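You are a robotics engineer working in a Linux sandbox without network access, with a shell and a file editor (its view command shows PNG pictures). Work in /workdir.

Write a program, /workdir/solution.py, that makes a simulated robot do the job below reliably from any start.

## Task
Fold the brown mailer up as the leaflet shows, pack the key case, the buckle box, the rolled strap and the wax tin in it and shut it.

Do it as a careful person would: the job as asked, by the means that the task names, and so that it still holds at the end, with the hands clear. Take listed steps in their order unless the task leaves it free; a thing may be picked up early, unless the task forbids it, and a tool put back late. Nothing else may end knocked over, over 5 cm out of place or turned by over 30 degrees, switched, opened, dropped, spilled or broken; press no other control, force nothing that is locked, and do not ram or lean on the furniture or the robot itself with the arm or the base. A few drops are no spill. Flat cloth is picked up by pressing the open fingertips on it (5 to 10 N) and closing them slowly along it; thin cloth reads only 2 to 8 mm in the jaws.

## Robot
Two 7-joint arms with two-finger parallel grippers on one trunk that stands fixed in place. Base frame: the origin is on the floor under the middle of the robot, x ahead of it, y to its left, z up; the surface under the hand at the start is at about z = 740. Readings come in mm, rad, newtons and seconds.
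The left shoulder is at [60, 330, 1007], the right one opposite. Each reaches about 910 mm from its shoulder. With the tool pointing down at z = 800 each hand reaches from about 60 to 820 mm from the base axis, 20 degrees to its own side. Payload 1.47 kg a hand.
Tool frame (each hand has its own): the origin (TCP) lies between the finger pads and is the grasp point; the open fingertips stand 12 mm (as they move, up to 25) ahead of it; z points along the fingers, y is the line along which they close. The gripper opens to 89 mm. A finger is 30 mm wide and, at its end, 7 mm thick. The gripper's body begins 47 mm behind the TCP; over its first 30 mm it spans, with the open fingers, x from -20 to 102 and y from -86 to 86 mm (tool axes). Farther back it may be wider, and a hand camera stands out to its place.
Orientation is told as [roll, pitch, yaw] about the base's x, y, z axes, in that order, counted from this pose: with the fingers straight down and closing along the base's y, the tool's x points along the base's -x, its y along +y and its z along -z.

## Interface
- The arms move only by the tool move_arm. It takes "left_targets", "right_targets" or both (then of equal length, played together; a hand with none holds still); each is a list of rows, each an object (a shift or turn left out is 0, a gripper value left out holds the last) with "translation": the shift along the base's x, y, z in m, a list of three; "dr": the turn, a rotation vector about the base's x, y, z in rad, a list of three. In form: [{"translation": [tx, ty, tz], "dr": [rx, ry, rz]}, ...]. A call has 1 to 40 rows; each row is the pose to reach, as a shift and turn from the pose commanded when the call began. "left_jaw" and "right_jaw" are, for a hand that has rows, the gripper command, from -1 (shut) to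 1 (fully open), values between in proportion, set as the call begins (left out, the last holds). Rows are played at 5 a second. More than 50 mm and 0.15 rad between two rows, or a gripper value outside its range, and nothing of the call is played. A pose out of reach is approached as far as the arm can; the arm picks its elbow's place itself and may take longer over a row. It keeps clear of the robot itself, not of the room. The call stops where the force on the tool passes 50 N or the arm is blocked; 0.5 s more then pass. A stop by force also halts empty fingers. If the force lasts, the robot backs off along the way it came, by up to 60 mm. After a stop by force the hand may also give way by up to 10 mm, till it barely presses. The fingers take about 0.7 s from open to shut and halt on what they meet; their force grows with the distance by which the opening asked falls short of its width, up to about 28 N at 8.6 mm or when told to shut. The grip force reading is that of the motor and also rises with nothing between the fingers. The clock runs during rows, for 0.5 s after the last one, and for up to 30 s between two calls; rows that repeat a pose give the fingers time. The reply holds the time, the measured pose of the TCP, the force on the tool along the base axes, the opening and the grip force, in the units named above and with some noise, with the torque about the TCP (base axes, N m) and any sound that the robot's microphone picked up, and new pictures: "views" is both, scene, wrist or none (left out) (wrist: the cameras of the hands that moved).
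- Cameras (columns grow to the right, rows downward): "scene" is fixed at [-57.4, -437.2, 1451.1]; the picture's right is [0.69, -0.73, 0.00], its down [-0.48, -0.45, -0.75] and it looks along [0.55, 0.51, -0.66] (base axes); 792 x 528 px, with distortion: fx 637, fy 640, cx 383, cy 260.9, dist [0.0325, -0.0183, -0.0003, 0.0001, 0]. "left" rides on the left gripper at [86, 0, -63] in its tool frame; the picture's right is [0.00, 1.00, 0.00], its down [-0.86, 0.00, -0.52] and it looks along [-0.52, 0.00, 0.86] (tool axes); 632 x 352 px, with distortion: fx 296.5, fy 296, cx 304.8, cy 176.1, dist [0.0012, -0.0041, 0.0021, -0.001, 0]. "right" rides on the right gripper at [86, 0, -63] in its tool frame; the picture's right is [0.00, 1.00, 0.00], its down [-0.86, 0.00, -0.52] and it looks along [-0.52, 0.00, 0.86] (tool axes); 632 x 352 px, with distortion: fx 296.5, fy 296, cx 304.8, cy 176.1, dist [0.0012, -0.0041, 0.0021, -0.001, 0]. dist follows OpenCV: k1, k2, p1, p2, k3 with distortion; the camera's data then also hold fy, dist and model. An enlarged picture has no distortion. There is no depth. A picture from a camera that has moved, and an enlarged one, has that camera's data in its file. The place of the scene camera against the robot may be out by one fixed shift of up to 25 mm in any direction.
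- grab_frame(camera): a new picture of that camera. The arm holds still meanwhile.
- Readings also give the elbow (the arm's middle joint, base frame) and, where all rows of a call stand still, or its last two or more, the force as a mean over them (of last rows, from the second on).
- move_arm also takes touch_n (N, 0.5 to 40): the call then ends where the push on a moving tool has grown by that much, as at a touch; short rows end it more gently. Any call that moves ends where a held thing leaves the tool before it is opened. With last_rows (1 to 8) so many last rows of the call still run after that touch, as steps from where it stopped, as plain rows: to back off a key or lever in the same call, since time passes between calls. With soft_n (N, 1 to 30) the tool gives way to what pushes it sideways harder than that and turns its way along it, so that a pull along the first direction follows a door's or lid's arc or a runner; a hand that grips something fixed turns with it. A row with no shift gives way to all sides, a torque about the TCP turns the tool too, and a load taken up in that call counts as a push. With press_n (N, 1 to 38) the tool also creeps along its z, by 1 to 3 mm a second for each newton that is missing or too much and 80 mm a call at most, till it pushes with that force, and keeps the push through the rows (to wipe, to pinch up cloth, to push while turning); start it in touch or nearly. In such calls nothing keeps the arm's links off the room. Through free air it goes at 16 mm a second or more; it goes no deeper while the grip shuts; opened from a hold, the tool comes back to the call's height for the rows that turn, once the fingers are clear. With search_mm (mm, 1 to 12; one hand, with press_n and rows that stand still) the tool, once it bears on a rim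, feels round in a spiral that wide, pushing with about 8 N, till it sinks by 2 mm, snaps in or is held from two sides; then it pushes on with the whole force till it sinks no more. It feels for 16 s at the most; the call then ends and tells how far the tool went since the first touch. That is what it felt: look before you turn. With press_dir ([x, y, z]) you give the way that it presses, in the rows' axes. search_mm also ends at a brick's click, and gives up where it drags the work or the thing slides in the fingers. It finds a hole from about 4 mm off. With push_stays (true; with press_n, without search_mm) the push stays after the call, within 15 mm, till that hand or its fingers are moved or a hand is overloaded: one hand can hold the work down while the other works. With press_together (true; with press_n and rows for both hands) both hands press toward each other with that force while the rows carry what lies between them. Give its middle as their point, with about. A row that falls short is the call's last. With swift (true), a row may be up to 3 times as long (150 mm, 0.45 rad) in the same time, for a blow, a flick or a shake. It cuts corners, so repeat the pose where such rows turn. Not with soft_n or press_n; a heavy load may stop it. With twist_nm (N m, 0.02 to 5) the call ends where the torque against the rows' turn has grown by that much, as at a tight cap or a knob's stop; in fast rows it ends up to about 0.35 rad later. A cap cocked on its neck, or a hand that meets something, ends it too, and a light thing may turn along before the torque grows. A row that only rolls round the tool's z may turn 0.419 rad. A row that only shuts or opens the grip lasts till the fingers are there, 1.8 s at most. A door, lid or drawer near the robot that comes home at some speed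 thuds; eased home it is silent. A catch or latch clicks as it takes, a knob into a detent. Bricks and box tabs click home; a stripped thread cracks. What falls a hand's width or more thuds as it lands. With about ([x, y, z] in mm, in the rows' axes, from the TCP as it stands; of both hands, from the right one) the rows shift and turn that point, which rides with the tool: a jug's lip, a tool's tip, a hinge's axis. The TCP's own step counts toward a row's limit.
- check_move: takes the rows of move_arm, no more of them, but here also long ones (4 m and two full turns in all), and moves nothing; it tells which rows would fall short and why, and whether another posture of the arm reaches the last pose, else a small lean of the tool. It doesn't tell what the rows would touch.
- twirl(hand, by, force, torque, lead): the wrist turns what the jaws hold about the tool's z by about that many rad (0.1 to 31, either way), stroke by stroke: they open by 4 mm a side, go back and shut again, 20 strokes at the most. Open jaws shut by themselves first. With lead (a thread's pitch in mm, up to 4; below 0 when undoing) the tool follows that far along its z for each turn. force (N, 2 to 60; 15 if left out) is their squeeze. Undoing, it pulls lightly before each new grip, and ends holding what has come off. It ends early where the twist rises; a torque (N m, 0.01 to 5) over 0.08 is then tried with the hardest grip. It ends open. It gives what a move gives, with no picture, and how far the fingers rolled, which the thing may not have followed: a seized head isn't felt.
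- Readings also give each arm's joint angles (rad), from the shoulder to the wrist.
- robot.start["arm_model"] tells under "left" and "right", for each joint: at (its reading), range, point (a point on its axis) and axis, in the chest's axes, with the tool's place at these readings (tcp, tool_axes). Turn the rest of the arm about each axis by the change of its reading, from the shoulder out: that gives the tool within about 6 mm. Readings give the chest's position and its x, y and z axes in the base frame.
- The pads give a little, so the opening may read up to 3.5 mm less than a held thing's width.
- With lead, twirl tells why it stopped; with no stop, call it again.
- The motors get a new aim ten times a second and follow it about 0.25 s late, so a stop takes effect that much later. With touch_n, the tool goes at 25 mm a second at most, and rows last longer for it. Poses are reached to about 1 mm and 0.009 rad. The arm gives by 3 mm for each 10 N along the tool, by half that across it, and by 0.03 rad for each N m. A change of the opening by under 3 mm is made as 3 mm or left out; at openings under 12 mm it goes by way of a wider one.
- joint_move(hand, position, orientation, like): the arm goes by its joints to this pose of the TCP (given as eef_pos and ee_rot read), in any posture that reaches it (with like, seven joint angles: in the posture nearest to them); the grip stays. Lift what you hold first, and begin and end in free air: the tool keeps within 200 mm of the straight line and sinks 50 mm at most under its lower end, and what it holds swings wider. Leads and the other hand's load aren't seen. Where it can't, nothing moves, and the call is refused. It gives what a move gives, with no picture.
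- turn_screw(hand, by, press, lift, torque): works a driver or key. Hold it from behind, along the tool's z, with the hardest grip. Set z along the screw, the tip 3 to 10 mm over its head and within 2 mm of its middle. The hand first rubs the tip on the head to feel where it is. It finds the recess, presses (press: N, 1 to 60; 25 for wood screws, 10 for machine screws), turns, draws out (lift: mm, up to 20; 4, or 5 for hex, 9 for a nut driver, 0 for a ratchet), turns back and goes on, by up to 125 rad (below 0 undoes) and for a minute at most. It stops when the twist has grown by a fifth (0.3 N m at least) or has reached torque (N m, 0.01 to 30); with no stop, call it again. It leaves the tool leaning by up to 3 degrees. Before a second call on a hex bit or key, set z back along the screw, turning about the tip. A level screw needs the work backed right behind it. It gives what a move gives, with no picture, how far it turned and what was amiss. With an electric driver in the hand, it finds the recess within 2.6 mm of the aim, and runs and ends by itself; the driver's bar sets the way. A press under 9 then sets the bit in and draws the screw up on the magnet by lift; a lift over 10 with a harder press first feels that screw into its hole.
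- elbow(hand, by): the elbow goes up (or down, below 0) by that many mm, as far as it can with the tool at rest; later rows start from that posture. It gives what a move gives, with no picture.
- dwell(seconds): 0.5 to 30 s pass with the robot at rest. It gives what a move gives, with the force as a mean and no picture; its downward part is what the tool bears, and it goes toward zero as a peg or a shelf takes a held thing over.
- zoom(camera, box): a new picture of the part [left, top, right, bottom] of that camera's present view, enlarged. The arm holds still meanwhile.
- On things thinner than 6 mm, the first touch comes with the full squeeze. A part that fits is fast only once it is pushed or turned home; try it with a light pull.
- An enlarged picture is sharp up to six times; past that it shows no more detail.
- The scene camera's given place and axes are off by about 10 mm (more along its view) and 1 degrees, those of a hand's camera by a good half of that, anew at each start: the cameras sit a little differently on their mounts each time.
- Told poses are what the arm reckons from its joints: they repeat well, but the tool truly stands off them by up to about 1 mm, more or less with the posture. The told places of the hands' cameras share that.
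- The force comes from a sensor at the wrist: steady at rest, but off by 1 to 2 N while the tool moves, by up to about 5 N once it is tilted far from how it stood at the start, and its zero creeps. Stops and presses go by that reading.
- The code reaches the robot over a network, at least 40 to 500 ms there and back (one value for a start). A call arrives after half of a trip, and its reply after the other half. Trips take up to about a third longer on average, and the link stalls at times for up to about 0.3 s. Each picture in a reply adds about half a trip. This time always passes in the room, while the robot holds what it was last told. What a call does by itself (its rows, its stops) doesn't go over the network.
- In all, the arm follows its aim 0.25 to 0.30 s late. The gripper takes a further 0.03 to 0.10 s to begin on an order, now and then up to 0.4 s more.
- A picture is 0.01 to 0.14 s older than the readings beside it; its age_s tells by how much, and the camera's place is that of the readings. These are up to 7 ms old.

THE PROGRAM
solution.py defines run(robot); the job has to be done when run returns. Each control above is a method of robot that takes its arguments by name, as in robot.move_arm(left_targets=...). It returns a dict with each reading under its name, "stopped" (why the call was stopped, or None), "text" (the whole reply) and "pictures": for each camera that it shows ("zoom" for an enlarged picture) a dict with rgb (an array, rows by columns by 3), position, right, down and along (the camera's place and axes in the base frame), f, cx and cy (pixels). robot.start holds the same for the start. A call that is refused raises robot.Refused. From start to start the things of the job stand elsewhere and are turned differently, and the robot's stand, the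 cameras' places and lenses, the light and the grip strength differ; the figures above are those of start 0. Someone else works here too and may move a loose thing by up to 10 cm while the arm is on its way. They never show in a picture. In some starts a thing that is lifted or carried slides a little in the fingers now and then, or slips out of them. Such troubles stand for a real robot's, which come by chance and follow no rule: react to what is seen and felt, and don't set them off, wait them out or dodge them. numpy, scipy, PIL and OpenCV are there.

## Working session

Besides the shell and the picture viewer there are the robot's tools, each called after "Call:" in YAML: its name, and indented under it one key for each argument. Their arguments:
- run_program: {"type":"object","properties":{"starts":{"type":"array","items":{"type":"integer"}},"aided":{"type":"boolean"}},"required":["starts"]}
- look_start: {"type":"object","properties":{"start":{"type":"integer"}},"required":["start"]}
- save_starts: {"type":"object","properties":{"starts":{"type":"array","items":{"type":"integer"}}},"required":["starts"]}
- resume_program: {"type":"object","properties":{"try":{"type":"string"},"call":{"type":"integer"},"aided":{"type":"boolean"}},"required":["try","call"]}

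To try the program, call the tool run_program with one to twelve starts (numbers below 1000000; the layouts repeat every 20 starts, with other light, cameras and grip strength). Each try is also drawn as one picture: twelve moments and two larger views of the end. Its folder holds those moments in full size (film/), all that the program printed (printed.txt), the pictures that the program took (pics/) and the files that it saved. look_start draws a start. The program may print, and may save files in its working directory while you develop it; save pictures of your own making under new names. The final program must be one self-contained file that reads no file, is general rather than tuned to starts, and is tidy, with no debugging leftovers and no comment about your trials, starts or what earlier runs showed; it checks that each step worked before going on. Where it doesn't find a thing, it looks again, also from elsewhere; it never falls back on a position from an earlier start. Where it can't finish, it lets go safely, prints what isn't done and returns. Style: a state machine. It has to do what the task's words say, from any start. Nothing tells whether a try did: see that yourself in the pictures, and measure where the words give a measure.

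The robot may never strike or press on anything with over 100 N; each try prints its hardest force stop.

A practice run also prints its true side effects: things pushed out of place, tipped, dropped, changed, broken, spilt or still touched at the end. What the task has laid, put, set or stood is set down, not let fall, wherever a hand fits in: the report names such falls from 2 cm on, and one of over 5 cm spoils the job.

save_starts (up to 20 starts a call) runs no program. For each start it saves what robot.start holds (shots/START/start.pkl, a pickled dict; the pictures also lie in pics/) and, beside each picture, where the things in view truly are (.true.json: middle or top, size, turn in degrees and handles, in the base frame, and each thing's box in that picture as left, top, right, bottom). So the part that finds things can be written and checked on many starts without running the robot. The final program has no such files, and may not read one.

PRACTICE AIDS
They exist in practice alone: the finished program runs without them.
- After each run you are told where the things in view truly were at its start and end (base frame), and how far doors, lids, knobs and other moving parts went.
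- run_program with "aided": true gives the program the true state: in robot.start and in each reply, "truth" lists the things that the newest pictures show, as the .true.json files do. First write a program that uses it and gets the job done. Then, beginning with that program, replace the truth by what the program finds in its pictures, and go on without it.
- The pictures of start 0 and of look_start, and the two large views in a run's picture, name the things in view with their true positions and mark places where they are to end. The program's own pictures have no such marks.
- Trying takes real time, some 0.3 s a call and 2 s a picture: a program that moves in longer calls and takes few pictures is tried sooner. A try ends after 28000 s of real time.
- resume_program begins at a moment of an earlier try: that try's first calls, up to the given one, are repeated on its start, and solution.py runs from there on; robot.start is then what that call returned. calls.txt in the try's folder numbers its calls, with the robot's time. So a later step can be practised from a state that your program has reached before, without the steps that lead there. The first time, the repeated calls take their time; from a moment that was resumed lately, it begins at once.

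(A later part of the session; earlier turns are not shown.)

```bash
cd /workdir && cat src/d_poses.py; ls runs/080_start135 runs/080_start135/pics runs/080_start135/film
```

```text
# ---------------------------------------------------------------- where the hands go
# Tool poses in the mailer's frame. `angle` is that of the crease being folded.

PRY_OPENING = 60


def lowest(pose):
    """The height of the lowest corner of the closed fingertips."""
    return pose([(a * x, b * y, tip_reach(0) - z) for a in (1, -1) for b in (1, -1)
                 for x, y, z in ((15.5, 7, 0), (8.5, 13, 8))])[:, 2].min()


def standing(x, y, towards, tilt, camera):
    """Closed fingers that stand on the flat card."""
    pose = fingers(vec(x, y, 0), lean(towards, tilt), camera)
    return pose + Z * (CARD - lowest(pose))


def touching(panel, point, back, camera):
    """Closed fingers whose tips touch the outside of a panel at a point of the blank."""
    pose = fingers(panel(point), back, camera)
    across = pose.R[:, :2]
    return pose - across @ (vec(15.5, 8) * np.tanh(3 * panel.R[:, 2] @ across))


def above(pose, height=130):
    return pose + Z * max(0, height - pose.p[2])


def aside(side, pose):
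    """Where a hand that is turned like `pose` is well clear of the mailer."""
    return Pose((-30, side * 270, above(pose).p[2] + 40), pose.R)


def post(side):
    """From where a hand's camera sees the whole mailer."""
    return viewing(vec(20, 0, 20), lean(vec(-0.15, side, 0), 40), side * Y, 440)


def in_notch(side, gap, height):
    """Closed fingers in one of two opposite notches of the flat blank."""
    return fingers(vec(side * (80.5 + gap), side * (166.5 + gap), height), Z, X)


def on_floor(side):
    return standing(-3, side * 50, side * Y, 20, side * Y)


def at_wing_edge(angle, radius=171, under=0, tilt=6):
    """One finger at the far edge of the left wing, which lifts the lid and the back wall, or `under` mm past it."""
    slant = turn(Z, np.degrees(np.arctan(0.355 * max(cos(angle), 0))))
    point = vec(64 + radius * cos(angle) + 1.5 * sin(angle), 116, 1.5 + radius * sin(angle) - 1.5 * cos(angle))
    back = turn(X, -np.interp(angle, [20, 70], [0, 15])) @ lean(slant @ X, tilt)
    return fingers(point - back * under, back, slant @ Y, PRY_OPENING, slant @ X)


def behind_lid(angle, radius=170):
    """The same finger wedged under the wing's edge."""
    return at_wing_edge(angle, radius, np.interp(angle, [1, 8.5, 20, 100], [0, 22, 22, 16]),
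                        np.interp(angle, [10, 40, 90, 150], [22, 15, 6, 14]))


def at_front_edge(angle, radius=62, under=0, tilt=7):
    """One finger at the free edge of the front wall, or `under` mm past it."""
    wall = vec(-cos(angle), 0, sin(angle))
    point = vec(-64, 62, 1.5) + wall * radius - 1.5 * vec(sin(angle), 0, cos(angle))
    back = turn(X, np.interp(angle, [30, 90], [0, 10])) @ lean(-X, tilt)
    return fingers(point - (back if angle < 90 + tilt else wall) * under, back, -Y, PRY_OPENING, -X)


def on_front_wall(angle):
    return touching(folded("front", {"front": angle}), vec(-117, 62, 0), turn(X, 10) @ lean(-X, 20), -Y)


def on_ear(side, wall, wall_angle, angle, radius=42, gap=0):
    ear, back = f"{HAND[side]} {wall} ear", wall == "back"
    panel = folded(ear, {wall: wall_angle, ear: angle})
    out = turn(Z, side * back * np.interp(angle, [40, 130], [0, 32])) @ (side * Y)
    point = vec(76 if back else -82, side * (100 + radius), -gap)
    pose = touching(panel, point, lean(out, 33), out)
    pose.p[2] = fingers(panel(point), lean(out, 33), out).p[2]
    return pose + Z * max(0, 7 - lowest(pose))


def over_ear(side, wall, angle, gap=0):
    """Closed fingers on the upper edge of an ear that is folded in; pressing it down draws its wall upright."""
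    ear, way = f"{HAND[side]} {wall} ear", 1 if wall == "back" else -1
    point = folded(ear, {wall: angle, ear: 84})(vec(way * (117.5 + gap), side * 142.5, 1.5))
    return fingers(point, lean(-X, 18), side * Y) + Z * (2.5 if wall == "back" else 4)


def astride_front(side):
    """Fingers that pinch the front wall, right down to the floor."""
    return fingers(vec(-64.3, side * 57, 4.5), turn(Y, -5) @ lean(-side * Y, 6), -side * Y)


def at_side_edge(side, angle):
    """Closed fingers at the front edge of a side flap."""
    return fingers(vec(-75.5, side * (103 + 102 * cos(angle)), 102 * sin(angle)), Z, X)


def across_side(side, out, height, tilt=0, opening=0, finger=None, pitch=17):
    """Fingers that close across a side wall."""
    return fingers(vec(-30, side * out, height), turn(X, -side * tilt) @ lean(-X, pitch), X, opening, finger)


def under_side(side, angle, radius=113):
    return across_side(side, 107 + radius * cos(angle) + 9 * sin(angle), 1.5 + radius * sin(angle) - 9 * cos(angle),
                       35, 0, -side * Y, np.interp(angle, [20, 70], [0, 17]))


def rolling(side, angle, opening, tilt, outer=86):
    """Open fingers, the inner one on the inner wall, which has been rolled over by `angle`."""
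    name, half = HAND[side], (angle + 90 - outer) / 2
    panel = folded(name + " inner", {name + " outer": outer, name + " top": half, name + " inner": half})
    R, normal = across_side(side, 0, 0, tilt).R, panel.R[:, 2]
    inward = R[:, 1] * np.sign(R[:, 1] @ (-side * Y))
    point = panel(vec(0, side * 219, -15.5 * abs(R[:, 0] @ normal) - max(0, 7 * inward @ normal)))
    return across_side(side, side * point[1], point[2], tilt, opening, -side * Y)


def on_side_wall(side):
    return fingers(vec(-35, side * 99.5, 68.5), lean(-X, 10), side * Y)


def before_lid(angle):
    """Closed fingers at the inside of the upright lid."""
    return fingers(lid_panel("lid", angle)(vec(272, -50, CARD + 7)), lean(-X, 35), -Y)


def easy_yaw(point):
    """The yaw at which a thing that lies at this point is gripped with the wrist in the middle of its range."""
    return np.degrees(np.arctan2(*(point[:2] - SHOULDER)[::-1])) - 172


def on_good(good):
    """The grip on a thing, in its own frame; it leans away from the lid the more, the nearer the thing goes to it."""
    pitch = np.interp(good.spot[0], [-10, 27], [0, 17])
    return fingers(vec(0, 0, good.grip + 15.5 * sin(pitch)), lean(-X, pitch), -X, good.width)


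def beside_good(good, y, height):
    """Fingers that push a thing along the box's floor, when its middle is at `y`."""
    pitch = np.interp(good.end[0], [-15, 15], [0, 12])
    y -= np.sign(good.end[1]) * (good.width / 2 + 15.5)
    return fingers(vec(good.end[0], y, height + 15 * sin(pitch)), lean(-X, pitch), Y, 16)


def lid_panel(name, lid, angle=0):
    return folded(name, {name: angle, "back": 89.6, "lid": lid})


def on_wing(side, angle, lid=0, tilt=2, out=0):
    back = X * cos(tilt) + side * Y * sin(tilt)
    wing = lid_panel(HAND[side] + " wing", lid, angle)
    return wing @ fingers(vec(213, side * 125, 1.5) + back * out, back, -side * Y)


def on_lid(angle, radius, y, gap=0):
    back = lean(X, np.interp(angle, [45, 70], [15, 0]))
    return touching(lid_panel("lid", angle), vec(127 + radius, y, -gap), back, -Y)


def behind_box(gap=0):
    return fingers(vec(80.5 + gap, -25, 42), turn(X, -33) @ lean(X, 12), X, 56)


def on_tuck(lid, angle, out=0):
    """Fingers that pinch the tuck from its right end."""
    return lid_panel("tuck", lid, angle) @ fingers(vec(293, -62 - out, 1.5), -Y, -X)


def astride_tuck(lid, angle, radius, opening=54):
    """Open fingers astride the tuck's crease: one tip on the tuck at `radius`, the other on the lid."""
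    extra = CARD / 2 * np.tan(np.radians(angle / 2))
    along = np.sqrt(opening ** 2 - ((radius + extra) * sin(angle)) ** 2) - (radius + extra) * cos(angle) - extra
    front = lid_panel("tuck", lid, angle)(vec(252 + radius, -25, 0))
    rear = lid_panel("lid", lid)(vec(252 - along, -25, 0))
    return fingers((front + rear) / 2, np.cross(rear - front, Y), -Y, opening)


# Where the mailer is worked on: the place wished for (x, y, yaw), how readily it yields below and above that, the
# points that sweep the table on the way there, those that need free room there and those that must be over the table.
Station = namedtuple("Station", "place below above sweeps needs on_table")


def station(place, below, above, panels, hands, on_table):
    sweeps = np.vstack([RIMS[name][0] for name in PANELS if any(word in name for word in panels)])
    hands, on_table = (np.array([(x, y, 0) for x, y in points], float) for points in (hands, on_table))
    return Station(vec(*place), vec(*below), vec(*above), sweeps, np.vstack([sweeps, hands]), on_table)


FOR_WALLS = station((440, 205, 18), (6, 14, 2), (20, 12, 2), PANELS, [(265, 130), (250, 160)], [(-130, 45), (-130, 80)])
FOR_SIDES = station((470, 210, 18), (8, 10, 1.5), (6, 10, 1.2), ("floor", "outer", "inner"),
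                    both_sides([(-50, 255), (-10, 255), (-100, 195), (-100, 215)]), both_sides([(-85, 205)]))
FOR_LID = station((500, 150, 22), (8, 6, 1), (6, 6, 1), ("floor",), both_sides([(210, 60)]), both_sides([(-64, 103)]))
runs/080_start135:
calls.txt
film
film.png
pics
printed.txt
solution.py

runs/080_start135/film:
00_0s.png
01_23s.png
02_47s.png
03_66s.png
04_88s.png
05_112s.png
06_145s.png
07_184s.png
08_230s.png
09_272s.png
10_337s.png
11_416s.png

runs/080_start135/pics:
000_left.json
000_left.png
000_right.json
000_right.png
000_scene.json
000_scene.png
001_scene.json
001_scene.png
002_left.json
002_left.png
003_right.json
003_right.png
007_left.json
007_left.png
011_right.json
011_right.png
014_left.json
014_left.png
018_left.json
018_left.png
023_right.json
023_right.png
027_right.json
027_right.png
033_left.json
033_left.png
036_right.json
036_right.png
041_left.json
041_left.png
042_right.json
042_right.png
053_left.json
053_left.png
057_right.json
057_right.png
061_left.json
061_left.png
065_right.json
065_right.png
069_left.json
069_left.png
072_right.json
072_right.png
077_left.json
077_left.png
078_right.json
078_right.png
089_left.json
089_left.png
092_right.json
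092_right.png
097_left.json
097_left.png
098_right.json
098_right.png
137_left.json
137_left.png
140_right.json
140_right.png
145_left.json
145_left.png
146_right.json
146_right.png
167_left.json
167_left.png
171_right.json
171_right.png
174_left.json
174_left.png
177_right.json
177_right.png
182_left.json
182_left.png
183_right.json
183_right.png
203_left.json
203_left.png
207_right.json
207_right.png
210_left.json
210_left.png
213_right.json
213_right.png
217_left.json
217_left.png
219_right.json
219_right.png
239_left.json
239_left.png
242_right.json
242_right.png
246_left.json
246_left.png
249_right.json
249_right.png
253_left.json
253_left.png
254_right.json
254_right.png
275_left.json
275_left.png
278_right.json
278_right.png
281_left.json
281_left.png
284_right.json
284_right.png
288_left.json
288_left.png
289_right.json
289_right.png
```

```bash
cd /workdir && cat src/b_arms.py; cut -c1-220 runs/080_start135/calls.txt | head -120
```

```text
# ---------------------------------------------------------------- the arms


class Trouble(Exception):
    """A step did not work."""


def tool_pose(reply, side):
    R = Rotation.from_euler("xyz", reply[HAND[side] + "_ee_rot"]).as_matrix()
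    return Pose(reply[HAND[side] + "_eef_pos"], R @ TOOL_DOWN)


class ArmModel:
    """One arm's kinematics, used to ask for a posture with the elbow upright."""

    def __init__(self, start, side):
        model = start["arm_model"][HAND[side]]
        chest = Pose(start["chest position"], np.array(start["chest axes"], float).T)
        self.at, self.range = np.array(model["at"]), np.array(model["range"])
        self.range[3, 0] = 0.3  # never quite stretched
        self.points, self.axes = chest(model["point"]), np.array(model["axis"]) @ chest.R.T
        self.axes /= np.linalg.norm(self.axes, axis=1)[:, None]
        self.tool = chest @ Pose(model["tcp"], Rotation.from_matrix(np.array(model["tool_axes"]).T).as_matrix())

    def forward(self, joints):
        """The tool's pose and its Jacobian (lengths in units of 300 mm)."""
        moved, points, axes = Pose(), [], []
        turns = Rotation.from_rotvec(self.axes * (joints - self.at)[:, None]).as_matrix()
        for point, axis, R in zip(self.points, self.axes, turns):
            points.append(moved(point))
            axes.append(moved.R @ axis)
            moved = moved @ Pose(point - R @ point, R)
        tool = moved @ self.tool
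        return tool, np.hstack([np.cross(axes, tool.p - np.array(points)) / 300, axes]).T

    @staticmethod
    def strain(joints):
        """How far each joint is from where it leaves the arm most freedom."""
        return joints * vec(0, 0, 0.7, 0, 0.3, 0, 0) + 2 * np.eye(7)[6] * (joints[6] - np.clip(joints[6], -2.2, 2.2))

    def solve(self, goal, joints, relax=0):
        """The joints that reach `goal`, after `relax` steps of easing the posture, and by how much they miss it."""
        for count in range(relax + 8):
            tool, J = self.forward(joints)
            error = np.append((goal.p - tool.p) / 300, Rotation.from_matrix(goal.R @ tool.R.T).as_rotvec())
            inverse = J.T @ np.linalg.inv(J @ J.T + 1e-4 * np.eye(6))
            change = inverse @ error - (count < relax) * 0.6 * (np.eye(7) - inverse @ J) @ self.strain(joints)
            joints = np.clip(joints + change * min(1, 0.4 / (np.abs(change).max() + 1e-9)),
                             self.range[:, 0] + 0.05, self.range[:, 1] - 0.05)
        return joints, 300 * np.linalg.norm(error)

    def posture(self, pose, then):
        """Joints for `pose` from which a straight move to `then` ends in an easy posture."""
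        found = [self.solve(then, vec(0.6, 0.1, 0, 1.6, 0, 1.3, roll), 50) for roll in (-2.5, 0, 2.5)]
        joints = min(found, key=lambda f: f[1] + np.abs(self.strain(f[0])).sum())[0]
        for part in sweep(0, 1, 0.125):
            joints = self.solve(then.towards(pose, part), joints)[0]
        return joints


class Arms:
    """Moves the hands. Poses and forces are told in `frame`, which follows the mailer."""

    ROWS = 40
    MOST_LAG = 24  # an arm that yields much more than this counts as blocked
    JOINT_GIVE = vec(0.9, 0.85, 1.45, 1.3, 0.5, 1.5, 4) / 1000  # rad per N m

    def __init__(self, robot):
        self.robot = robot
        self.last = robot.start
        self.frame = Pose()
        self.clicks = 0
        self.aim = {side: self.pose(side) for side in HAND}
        self.model = {side: ArmModel(robot.start, side) for side in HAND}

    def note(self, reply):
        self.last = reply
        self.clicks += str(reply.get("heard")).count("click")

    def reframe(self, frame):
        self.aim = {side: frame.inverse() @ self.frame @ pose for side, pose in self.aim.items()}
        self.frame = frame

    def read(self, side, name):
        return self.last[f"{HAND[side]}_{name}"]

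    def pose(self, side):
        return self.frame.inverse() @ tool_pose(self.last, side)

    def force(self, side):
        return np.array(self.last.get(f"{HAND[side]}_mean force", self.read(side, "force"))) @ self.frame.R

    def opening(self, side):
        return self.read(side, "gripper_width")

    def settle(self, side):
        """Takes the measured pose for the commanded one; right where the hand bears no load."""
        self.aim[side] = self.pose(side)

    def bearing(self, side, pose, force):
        """The pose to command so that the yielding arm stands at `pose` with its fingertips exerting `force`."""
        along = pose.R[:, 2]
        J = self.model[side].forward(np.array(self.read(side, "joint angles")))[1]
        J = np.vstack([0.3 * self.frame.R.T @ J[:3], self.frame.R.T @ J[3:]])
        give = J @ (self.JOINT_GIVE * (J.T @ np.append(force, np.cross(0.024 * along, force))))
        shift = 1000 * give[:3] + 0.14 * force + 0.16 * along * (along @ force)
        return Pose(pose.p + shift, Rotation.from_rotvec(give[3:]).as_matrix() @ pose.R)

    def press(self, side, pose, force):
        """Sets the fingertips down at `pose` from just above it and makes them exert `force`."""
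        self.move({side: [pose + Z * 12, pose + Z * 3]}, hold=1)
        force = force * min(1, self.MOST_LAG / (np.linalg.norm(self.bearing(side, pose, force).p - pose.p) + 1e-9))
        free = self.force(side)
        self.move({side: self.bearing(side, pose, 0.8 * force)}, step=5, hold=1)
        self.move({side: self.bearing(side, self.aim[side], force + self.force(side) - free)}, step=5, hold=1)
        if (free - self.force(side)) @ force < 0.4 * force @ force:
            raise Trouble(f"the {HAND[side]} hand found nothing to press on")

    def grip(self, sides, thinnest, thickest):
        """Shuts the fingers and checks what is between them."""
        self.move({side: self.aim[side] for side in sides}, dict.fromkeys(sides, 0), hold=3)
        for side in sides:
            if not thinnest < self.opening(side) < thickest:
                raise Trouble(f"the {HAND[side]} hand holds {self.opening(side):.1f} mm")

    def open(self, side, opening):
        self.move({side: self.aim[side]}, {side: opening}, hold=2)

    def dwell(self, seconds):
        self.note(self.robot.dwell(seconds=seconds))

    def swing_to(self, side, pose, then):
        """Goes to a pose in free air by the joints, in a posture fit for working at `then`."""
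        pose, then = self.frame @ pose, self.frame @ then
        self.note(self.robot.joint_move(
            hand=HAND[side], position=pose.p.tolist(), like=self.model[side].posture(pose, then).tolist(),
            orientation=Rotation.from_matrix(pose.R @ TOOL_DOWN).as_euler("xyz").tolist()))
        self.settle(side)

    def move(self, ways, jaws=None, step=40.0, hold=0, carrying=False, **options):
        """Plays `ways` (side: a pose, or a list of poses) with rows of at most `step` mm and `hold` rows at rest."""
        ways = {side: way if isinstance(way, list) else [way] for side, way in ways.items()}
        rows = {side: [] for side in ways}
        at = {side: self.aim[side] for side in ways}
        legs = max(map(len, ways.values()))
        for leg in range(legs):
            goal = {side: way[min(leg, len(way) - 1)] for side, way in ways.items()}
            need = [max(np.linalg.norm(goal[side].p - at[side].p) / step,
                        Rotation.from_matrix(goal[side].R @ at[side].R.T).magnitude() / 0.14) for side in ways]
            count = max(1, int(np.ceil(max(need) - 1e-6)))
            pause = int(count > 1 and step > 20 and leg + 1 < legs)  # lets the lagging arm reach a corner
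            for side in ways:
                rows[side] += [at[side].towards(goal[side], (row + 1) / count) for row in range(count)]
                rows[side] += [goal[side]] * pause
            at = goal
        for side in ways:
            rows[side] += [at[side]] * hold
        first, count = 0, len(rows[side])
        while first < count:
            aims = dict(self.aim)
            self.play({side: way[first:first + self.ROWS] for side, way in rows.items()}, jaws or {}, options)
            stopped = self.last["stopped"]
            if stopped and "held thing left" in stopped and not carrying:
                # Card that brushed both fingers was taken for a load: take up the rows and the pushes again.
                first += int(re.search(r"row (\d+)", stopped).group(1)) - 1
                for side in HAND:
                    way = rows.get(side, [aims[side]] * count)
                    rows[side] = [self.aim[side].towards(way[first], part / 4) for part in (1, 2, 3)] + way[first:]
                first, count = 0, len(rows[side])
            elif stopped:
                break
            else:
                first += self.ROWS

    def play(self, rows, jaws, options):
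        call = dict(options)
        for side, way in rows.items():
            start = self.aim[side]
            call[HAND[side] + "_targets"] = [
                {"translation": (self.frame.R @ (pose.p - start.p) / 1000).tolist(),
                 "dr": (self.frame.R @ Rotation.from_matrix(pose.R @ start.R.T).as_rotvec()).tolist()} for pose in way]
            if side in jaws:
                call[HAND[side] + "_jaw"] = float(np.clip(jaws[side] / 44.5 - 1, -1, 1))
        self.note(self.robot.move_arm(**call))
        for side, way in rows.items():
            self.aim[side] = way[-1]
            short = f"{HAND[side]} hand out of reach" in self.last["text"]
            if short and np.linalg.norm(self.pose(side).p - way[-1].p) > 2:
                self.settle(side)
        if self.last["stopped"]:
            for side in HAND:
                self.settle(side)

1 0.1 s grab_frame
2 0.3 s grab_frame
3 0.4 s grab_frame
4 8.0 s joint_move
5 9.1 s dwell
6 9.1 s grab_frame
7 14.9 s joint_move
8 15.9 s dwell
9 16.0 s grab_frame
10 17.9 s joint_move
11 19.0 s dwell
12 19.1 s grab_frame
13 22.9 s joint_move
14 23.9 s dwell
15 24.0 s grab_frame
16 28.7 s joint_move
17 30.6 s joint_move
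18 31.7 s dwell
19 31.8 s grab_frame
20 35.6 s joint_move
21 36.6 s dwell
22 36.7 s grab_frame
23 41.5 s joint_move
24 45.5 s joint_move
25 46.5 s dwell
26 46.6 s grab_frame
27 48.2 s joint_move
28 49.3 s dwell
29 49.4 s grab_frame
30 52.5 s joint_move
31 55.1 s joint_move
32 56.7 s move_arm
33 56.8 s grab_frame
34 56.9 s grab_frame
35 58.7 s move_arm
36 61.0 s move_arm
37 65.8 s move_arm
38 67.2 s move_arm
39 69.4 s move_arm
40 72.2 s joint_move
41 73.3 s dwell
42 73.3 s grab_frame
43 76.2 s joint_move
44 77.2 s dwell
45 77.3 s grab_frame
46 78.6 s move_arm
47 79.5 s joint_move
48 80.6 s dwell
49 80.7 s grab_frame
50 81.7 s joint_move
51 82.8 s dwell
52 82.8 s grab_frame
53 86.8 s joint_move
54 87.8 s dwell
55 87.9 s grab_frame
56 89.5 s joint_move
57 90.5 s dwell
58 90.5 s grab_frame
59 93.7 s joint_move
60 96.5 s joint_move
61 98.2 s move_arm
62 98.3 s grab_frame
63 98.4 s grab_frame
64 100.1 s move_arm
65 102.4 s move_arm
66 105.2 s move_arm
67 106.5 s move_arm
68 108.7 s move_arm
69 111.4 s joint_move
70 112.5 s dwell
71 112.5 s grab_frame
72 115.3 s joint_move
73 116.3 s dwell
74 116.4 s grab_frame
75 117.7 s joint_move
76 121.5 s joint_move
77 123.9 s move_arm
78 124.0 s grab_frame
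79 124.1 s grab_frame
80 125.8 s move_arm
81 127.0 s move_arm
82 128.7 s move_arm
83 130.1 s move_arm
84 131.7 s move_arm
85 133.7 s move_arm
86 136.1 s move_arm
87 137.5 s move_arm
88 139.2 s move_arm
89 141.2 s move_arm
90 143.0 s move_arm
91 145.2 s move_arm
92 147.6 s move_arm
93 151.2 s dwell
94 154.2 s move_arm
95 155.5 s move_arm
96 164.1 s move_arm
97 165.3 s move_arm
98 168.3 s move_arm
99 173.1 s move_arm
100 174.3 s move_arm
101 175.9 s move_arm
102 177.0 s move_arm
103 184.2 s move_arm
104 189.8 s dwell
105 193.2 s move_arm
106 194.8 s move_arm
107 196.8 s move_arm
108 198.0 s joint_move
109 199.1 s dwell
110 199.2 s grab_frame
111 202.3 s joint_move
112 203.4 s dwell
113 203.4 s grab_frame
114 205.6 s joint_move
115 207.4 s joint_move
116 210.0 s move_arm
117 210.0 s grab_frame
118 210.1 s grab_frame
119 212.2 s move_arm
120 213.3 s move_arm
```

View /workdir/runs/080_start135/film.png

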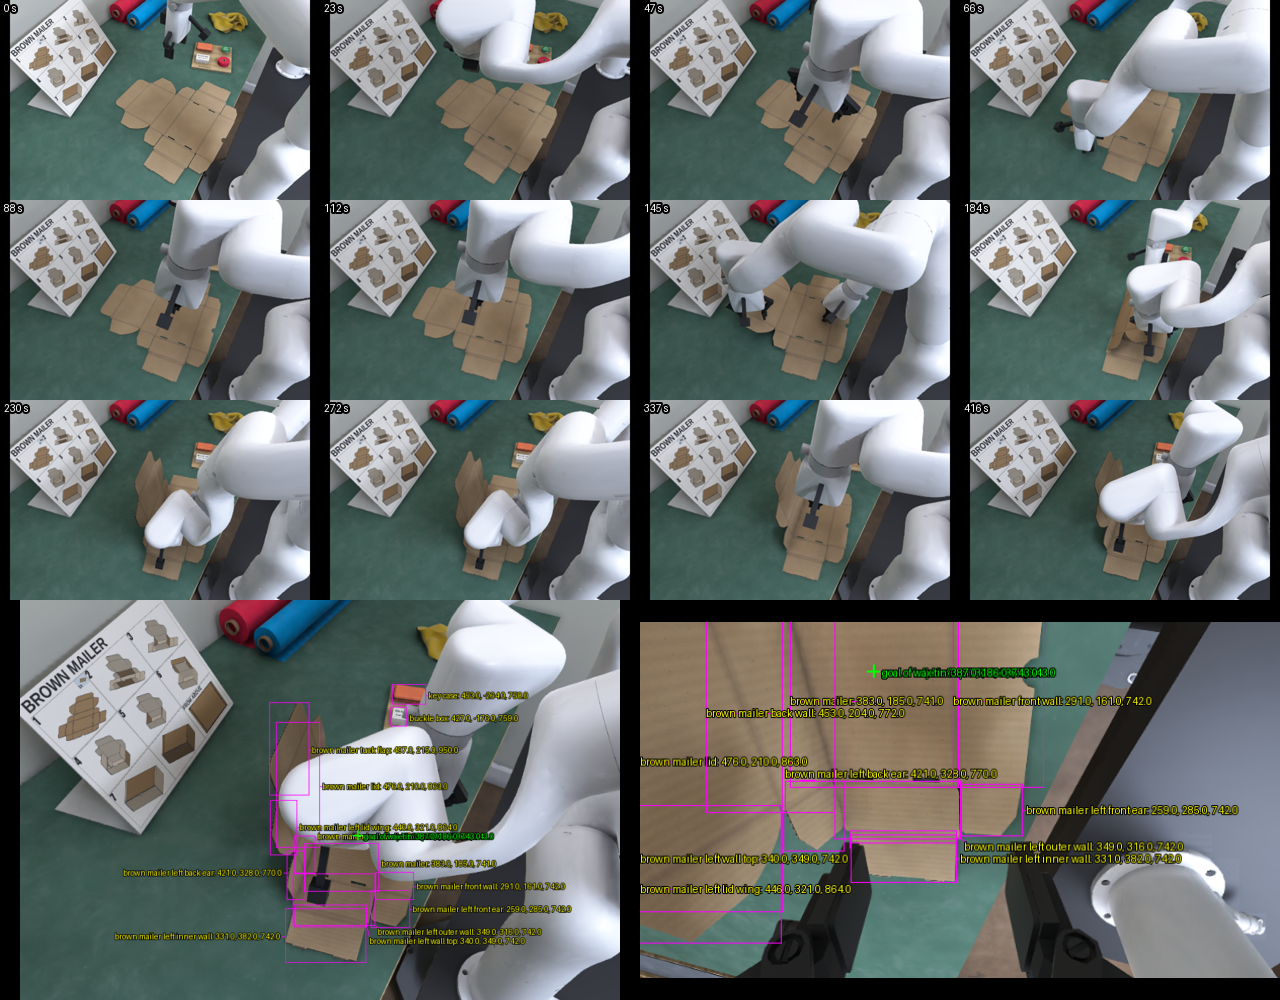

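```bash
cd /workdir && cat src/c_vision.py
```

```text
# ---------------------------------------------------------------- seeing


class View:
    """A picture, its camera and the colour of each pixel as hue shares that hardly change with the light."""

    def __init__(self, name, picture, mount=np.zeros(6)):
        self.name, self.mount = name, mount
        axes = np.column_stack([picture["right"], picture["down"], picture["along"]])
        self.told = Pose(picture["position"], Rotation.from_matrix(axes).as_matrix())
        self.correct(mount)
        self.focus = vec(picture["f"], picture.get("fy", picture["f"]))
        self.middle, self.dist = vec(picture["cx"], picture["cy"]), picture.get("dist", np.zeros(5))
        rgb = cv2.GaussianBlur(picture["rgb"].astype(np.float32), (0, 0), 0.7)
        red, green, blue = np.moveaxis(rgb, 2, 0)
        total, self.warmth = red + green + blue + 1, red - green
        self.red, self.yellow, self.light = 100 * self.warmth / total, 100 * (green - blue) / total, total / 260
        self.lit = total > 75
        table = self.lit & (abs(self.red + 10.5) < 6) & (abs(self.yellow - 6) < 7)
        if table.mean() > 0.05:  # the green table serves as a colour card
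            self.red -= np.median(self.red[table]) + 10.5
            self.yellow -= np.median(self.yellow[table]) - 6
            self.light /= np.median(self.light[table])
        card = self.lit & (self.red > 2.5) & (self.red < 15) & (self.yellow > 4.5) & (self.yellow < 15)
        table = self.lit & (abs(self.red + 10.5) < 5.5) & (abs(self.yellow - 6) < 5.5)
        self.kind = card.astype(np.float32) - table  # 1 card, -1 table, 0 anything else

    def correct(self, error):
        """Corrects the camera's told place by a shift and a turn in its own axes."""
        self.camera = self.told @ Pose(error[:3], cv2.Rodrigues(np.radians(error[3:]))[0])

    def project(self, points):
        seen = self.camera.inverse()(points)
        flat = np.clip(seen[..., :2] / np.maximum(seen[..., 2:], 5), -6, 6)
        r2 = np.minimum((flat ** 2).sum(-1, keepdims=True), 2)
        k1, k2, p1, p2, k3 = self.dist
        skew = 2 * flat * (flat @ vec(p2, p1))[..., None] + r2 * vec(p2, p1)
        return (flat * (1 + r2 * (k1 + r2 * (k2 + r2 * k3))) + skew) * self.focus + self.middle

    def outline(self, points):
        return cv2.convexHull(self.project(points).astype(np.float32))[:, 0]

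    def cover(self, outlines):
        """The pixels that polygons cover."""
        mask = np.zeros(self.kind.shape, np.uint8)
        for outline in outlines:
            cv2.fillPoly(mask, [np.round(outline * 8).astype(np.int32)], 1, shift=3)
        return mask


def sample(image, pixels):
    pixels = pixels.astype(np.float32)
    return cv2.remap(image, pixels[..., 0], pixels[..., 1], cv2.INTER_LINEAR, borderValue=0)


def climb(score, start, steps, halvings):
    """The values near `start` with the highest score, by steps along each of them in turn."""
    best, top, steps = np.array(start, float), score(np.array(start, float)), np.diag(steps).astype(float)
    for _ in range(halvings + 1):
        gained = True
        while gained:
            gained = False
            for step in (*steps, *-steps):
                while step.any() and (value := score(best + step)) > top:
                    best, top, gained = best + step, value, True
        steps /= 2
    return best, top


class TableMap:
    """A grid over the table, 4 mm to a cell."""

    CELL = 4.0
    CORNER = vec(60, -560)
    SHAPE = (240, 320)

    @classmethod
    def points(cls, height):
        cells = np.moveaxis(np.indices(cls.SHAPE), 0, -1)
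        return np.dstack([cells * cls.CELL + cls.CORNER, np.full(cls.SHAPE, height)])

    @classmethod
    def cells(cls, points):
        """The (column, row) of each point."""
        return ((points[..., :2] - cls.CORNER) / cls.CELL)[..., ::-1]

    @classmethod
    def kinds(cls, views):
        """What each view shows at each cell."""
        return np.array([sample(view.kind, view.project(cls.points(TABLE))) for view in views])

    @classmethod
    def hull(cls, region):
        if not region.any():
            raise Trouble("the table is not to be seen")
        outline = cv2.convexHull(np.argwhere(region)[:, ::-1].astype(np.int32))
        return cv2.fillConvexPoly(np.zeros(cls.SHAPE, np.uint8), outline, 1)

    @classmethod
    def table(cls, views):
        """The cells between those that the views show as table."""
        return cls.hull(cv2.blur(cls.kinds(views).sum(0), (9, 9)) < -0.8)

    @classmethod
    def peak(cls, values):
        return vec(*np.unravel_index(values.argmax(), values.shape)) * cls.CELL + cls.CORNER


def rim_samples(outline, spacing=7):
    """Points along a panel's outline, and the outward direction at each."""
    corners = np.array([(x, y, 0) for x, y in outline], float)
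    ends = np.roll(corners, -1, axis=0)
    way = np.sign(np.cross(corners, ends)[:, 2].sum())
    points, normals = [], []
    for a, b in zip(corners, ends):
        count = int(np.linalg.norm(b - a) / spacing)
        points += [a + (b - a) * (k + 0.5) / count for k in range(count)]
        normals += [way * np.cross(unit(b - a), Z)] * count
    return np.array(points), np.array(normals)


RIMS = {name: rim_samples(panel[3]) for name, panel in PANELS.items()}
FACES = {name: np.array([[(x, y, z) for x, y in panel[3]] for z in (0, CARD)]) for name, panel in PANELS.items()}


class Mailer:
    """Where the mailer is (x, y, yaw) and how far its creases are folded."""

    def __init__(self, place, angles):
        self.place, self.angles = np.array(place, float), dict(angles)
        self.frame = level_pose(*self.place[:2], TABLE, self.place[2])

    def changed(self, angles):
        return Mailer(self.place, {**self.angles, **angles})

    def moved(self, place):
        return Mailer(place, self.angles)

    def loose(self):
        """The creases that stand free, and by how many degrees each may be off."""
        play = {name: 4 for name, angle in self.angles.items() if abs(angle) > 3}
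        if "back" in play or "lid" in play:
            play.update(dict.fromkeys(("back", "lid", "tuck", "left wing", "right wing"), 4))
        for name in HAND.values():
            if self.angles[name + " inner"] > 85:
                play = {crease: off for crease, off in play.items() if not crease.startswith(name) or "wing" in crease}
                play.update(front=1, back=1)
        return play

    @cached_property
    def panels(self):
        return {name: self.frame @ folded(name, self.angles) for name in PANELS}

    def cover(self, view):
        faces = [face for name, pose in self.panels.items() for face in pose(FACES[name])]
        return view.cover(np.split(view.project(np.vstack(faces)), np.cumsum([len(face) for face in faces])[:-1]))

    def overlap(self, views):
        """The card that this shape covers in the pictures less the bare table that it covers, in pixels."""
        return sum(float(view.kind[self.cover(view) > 0].sum()) for view in views)

    def misfit(self, views):
        """The share of bare table among the pixels that this shape covers, give or take a few mm."""
        nudged = [self.moved(self.place + (x, y, 0)) for x in (-3, 3) for y in (-3, 3)]
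        kinds = np.concatenate([view.kind[np.all([shape.cover(view) for shape in nudged], axis=0)] for view in views])
        return (np.sum(kinds < 0) + 100) / (np.sum(kinds != 0) + 100)

    def edges(self, view, reach):
        """Points of the outline against the table: (panel, point in the blank, outward in the picture, pixel seen)."""
        cover, steps, found = self.cover(view).astype(np.float32), np.arange(-reach - 3, reach + 3.1, 0.5), []
        for name, pose in self.panels.items():
            points, normals = RIMS[name]
            eye = pose.inverse()(view.camera.p) - points
            # Where the dark cut edge shows, the outline seems to lie halfway down it.
            points = points + Z * CARD * np.where((eye * normals).sum(1) > 0, 0.5, eye[:, 2] > 0)[:, None]
            pixels = view.project(pose(points))
            along = view.project(pose(points + np.cross(normals, Z))) - pixels
            out = along[:, ::-1] * vec(1, -1) / (np.linalg.norm(along, axis=1, keepdims=True) + 1e-9)
            covered = sample(cover, pixels[:, None] + out[:, None] * vec(-4, -2, 2, 4)[:, None])
            way = covered @ vec(0.5, 0.5, -0.5, -0.5)
            line = pixels[:, None] + (out * np.sign(way)[:, None])[:, None] * steps[:, None]
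            warmth, kind = sample(view.warmth, line), sample(view.kind, line)
            fall = (warmth[:, 3:-9] - warmth[:, 9:-3]) * (kind[:, 1:-11] > 0.5) * (kind[:, 12:] < -0.5)
            for row in np.flatnonzero((np.abs(way) > 0.9) & (fall.max(1) > 8)):
                near = slice(fall[row].argmax() + 2, fall[row].argmax() + 11)
                slope = np.maximum(-np.diff(warmth[row, near]), 0) ** 2
                offset = (steps[near][1:] - 0.5) @ slope / slope.sum()
                normal = out[row] * np.sign(way[row])
                found.append((name, points[row], normal, pixels[row] + normal * offset))
        return found


def fit(mailer, views, mounts=None, reaches=(14, 6, 3, 2)):
    """Fits the mailer's place, its loose creases and, if given, the cameras' `mounts` to the outlines seen.

    Each view may be off a little more, as the arm is. Returns the mailer and how unsure its place is, in mm.
    """
    loose = mailer.loose()
    cameras, first = list(mounts or ()), 3 + len(loose)
    start = np.concatenate([mailer.place, [mailer.angles[name] for name in loose],
                            np.zeros(6 * len(views) + 6 * len(cameras))])
    doubt = vec(10, 10, 3, *loose.values(), *([0.6] * 3 + [0.1] * 3) * len(views),
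                *([5] * 3 + [0.5] * 3) * len(cameras))

    @lru_cache(maxsize=4)
    def shape(*values):
        return mailer.moved(values[:3]).changed(dict(zip(loose, values[3:])))

    def apply(values):
        errors = values[first:].reshape(-1, 6)
        if cameras:
            mounts.update(zip(cameras, errors[len(views):]))
        for view, error in zip(views, errors):
            view.correct(error + (mounts[view.name] if cameras else view.mount))
        return shape(*values[:first])

    def misses(values):
        poses = np.array([np.column_stack([pose.R, pose.p]) for pose in apply(values).panels.values()])
        return np.concatenate([((view.project(np.einsum("nij,nj->ni", poses[panel], points)) - seen) * out).sum(1)
                               for view, panel, points, out, seen in matches])

    values, spread = start.copy(), doubt
    for reach in reaches:
        matches = []
        for view in views:
            if found := apply(values).edges(view, reach):
                names, points, out, seen = zip(*found)
                matches.append((view, [list(PANELS).index(name) for name in names],
                                np.column_stack([points, np.ones(len(points))]), np.array(out), np.array(seen)))
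        if not matches:
            break
        miss = misses(values)
        J = np.column_stack([(misses(values + 0.01 * step) - miss) / 0.01 for step in np.diag(doubt)])
        change = np.zeros(len(values))
        for _ in range(8):
            weight = 1 / (1 + ((miss + J @ change) / (reach / 3)) ** 2)
            covariance = np.linalg.inv(J.T @ (J * weight[:, None]) + np.eye(len(values)))
            change = -covariance @ (J.T @ (miss * weight) + (values - start) / doubt)
        values, spread = values + change * doubt, np.sqrt(np.diag(covariance)) * doubt
    return apply(values), max(spread[:3] * vec(1, 1, 2.5))


def search(mailer, views, step):
    """Slides and turns the mailer's shape to where it covers most card."""
    return mailer.moved(climb(lambda place: mailer.moved(place).overlap(views), mailer.place,
                              (step, step, step / 4), int(np.log2(step / 2)))[0])


def find_blank(views):
    """The flat blank's rough place, from no more than the pictures."""
    card = np.clip(TableMap.kinds(views).sum(0), -0.3, 1) * TableMap.table(views)
    middle = TableMap.peak(cv2.GaussianBlur(card, (0, 0), 110 / TableMap.CELL))
    flat = dict.fromkeys(PANELS, 0.0)
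    guesses = [Mailer((*middle - 57 * vec(cos(yaw), sin(yaw)), yaw), flat) for yaw in range(-180, 180, 15)]
    guesses.sort(key=lambda guess: -guess.overlap(views))
    return max((search(guess, views, 32) for guess in guesses[:3]), key=lambda guess: guess.overlap(views))


class Room:
    """How far each spot on the table is from anything that stands on it, and from its front edge."""

    def __init__(self, views, blank):
        bare = TableMap.kinds(views).min(0) < -0.9
        free = bare.astype(np.uint8)
        for name, pose in blank.panels.items():
            outline = np.round(TableMap.cells(pose(FACES[name][0]))).astype(np.int32)
            cv2.polylines(cv2.fillPoly(free, [outline], 1), [outline], True, 1, 3)
        labels = cv2.connectedComponents(cv2.morphologyEx(free, cv2.MORPH_CLOSE, np.ones((3, 3))))[1]
        self.free = free = labels == labels[tuple(TableMap.cells(blank.frame.p).astype(int)[::-1])]
        inland = np.cumsum(TableMap.hull(bare & free), axis=0)
        self.clear, self.inland = self.depth(free | (inland < 8)), self.depth(inland > 0)

    @staticmethod
    def depth(region):
        """How deep each cell lies in the region; below zero outside it."""
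        inside, outside = (cv2.distanceTransform(part.astype(np.uint8), cv2.DIST_L2, 5) for part in (region, ~region))
        return (inside - outside) * TableMap.CELL

    def around(self, point):
        """How far the table is free round a point."""
        return sample(self.clear, TableMap.cells(point)[None, None])[0, 0]

    def behind(self, view):
        """The pixels that have free table for their backdrop."""
        pixels = np.moveaxis(np.indices(view.kind.shape)[::-1], 0, -1)
        rays = np.dstack([(pixels - view.middle) / view.focus, np.ones(view.kind.shape)]) @ view.camera.R.T
        spots = view.camera.p + rays * (TABLE - view.camera.p[2]) / np.minimum(rays[..., 2:], -0.05)
        return sample(self.free.astype(np.float32), TableMap.cells(spots)) > 0.5

    def choose(self, start, station):
        """The place near the station's own that has the room it needs, also on the way there from `start`."""
        def lack(depth, place, points):
            cells = TableMap.cells(level_pose(*place[:2], TABLE, place[2])(points))
            return max(0, 15 - sample(depth, cells[None]).min()) ** 2

        def score(place):
            off = (place - station.place) / np.where(place < station.place, station.below, station.above)
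            way = sum(lack(self.clear, start + (place - start) * part, station.sweeps) for part in (0.3, 0.5, 0.7))
            return -(off @ off + lack(self.inland, place, station.on_table) + lack(self.clear, place, station.needs)
                     + way / 4)

        return max((climb(score, first, (16, 16, 4), 3) for first in (station.place, start)), key=lambda f: f[1])[0]


def good_pixels(good, view):
    """1 where the picture shows the thing's colour or its print, -1 elsewhere, 0 where it is too dark to tell."""
    mask = cv2.morphologyEx((view.lit & good.colour(view)).astype(np.uint8), cv2.MORPH_OPEN, np.ones((3, 3)))
    for outline in cv2.findContours(mask, cv2.RETR_EXTERNAL, cv2.CHAIN_APPROX_SIMPLE)[0]:
        cv2.fillConvexPoly(mask, cv2.convexHull(outline), 1)
    return np.where(mask, 1, -1.0 * view.lit).astype(np.float32)


def fit_good(good, views, guess, steps):
    """The pose near `guess` (by x, y, z and yaw) that fits the thing's outlines, and the least share that agrees."""
    pixels, points = [good_pixels(good, view) for view in views], rims(good)

    def covered(values):
        pose = guess @ level_pose(*values)
        for view, image in zip(views, pixels):
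            outline = view.outline(pose(points))
            yield image[view.cover([outline]) > 0].sum(), cv2.contourArea(outline) + 1

    steps = vec(*steps) * vec(1, 1, 1, good.length != good.width)
    values = climb(lambda values: sum(hits for hits, _ in covered(values)), np.zeros(4), steps, 4)[0]
    return guess @ level_pose(*values), min(hits / area for hits, area in covered(values))


def round_about(good, pose, view, image):
    """The mean of an image of the view just round a thing."""
    inner, outer = (view.cover([view.outline(pose(rims(good) * vec(size, size, 1)))]) for size in (1.2, 1.7))
    return image[outer > inner].sum() / (np.sum(outer > inner) + 1)


def place_good(good, views, guess):
    """The same for a thing that lies on the board or on the bare table."""
    pose = fit_good(good, views, guess, (8, 8, 0, 8))[0]
    level = TABLE if round_about(good, pose, views[0], views[0].kind) < -0.4 else BOARD
    return fit_good(good, views, pose + Z * (level - pose.p[2]), (4, 4, 0, 4))


def find_good(good, view, near):
    """The pose of a thing on the table or the board, from one picture of the region `near` it, or None."""
    points, pixels = TableMap.points(BOARD + 15), good_pixels(good, view)
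    seen = np.maximum(sample(pixels, view.project(points)), 0) * TableMap.table([view])
    blob = np.subtract(*(cv2.GaussianBlur(seen, (0, 0), size / TableMap.CELL) for size in (12, 30)))
    blob *= np.exp(-(np.linalg.norm(points[..., :2] - near[:2], axis=2) / 300) ** 2)
    for _ in range(3):
        spot = TableMap.peak(blob)
        fits = [place_good(good, [view], level_pose(*spot, BOARD, yaw))
                for yaw in ((0, 60, 120) if good.length != good.width else (0,))]
        pose, share = max(fits, key=lambda f: f[1])
        if share > 0.6 and round_about(good, pose, view, pixels) < -0.6 and np.linalg.norm(pose.p[:2] - spot) < 30:
            return pose
        blob[np.linalg.norm(points[..., :2] - spot, axis=2) < 45] = 0
    return None
```

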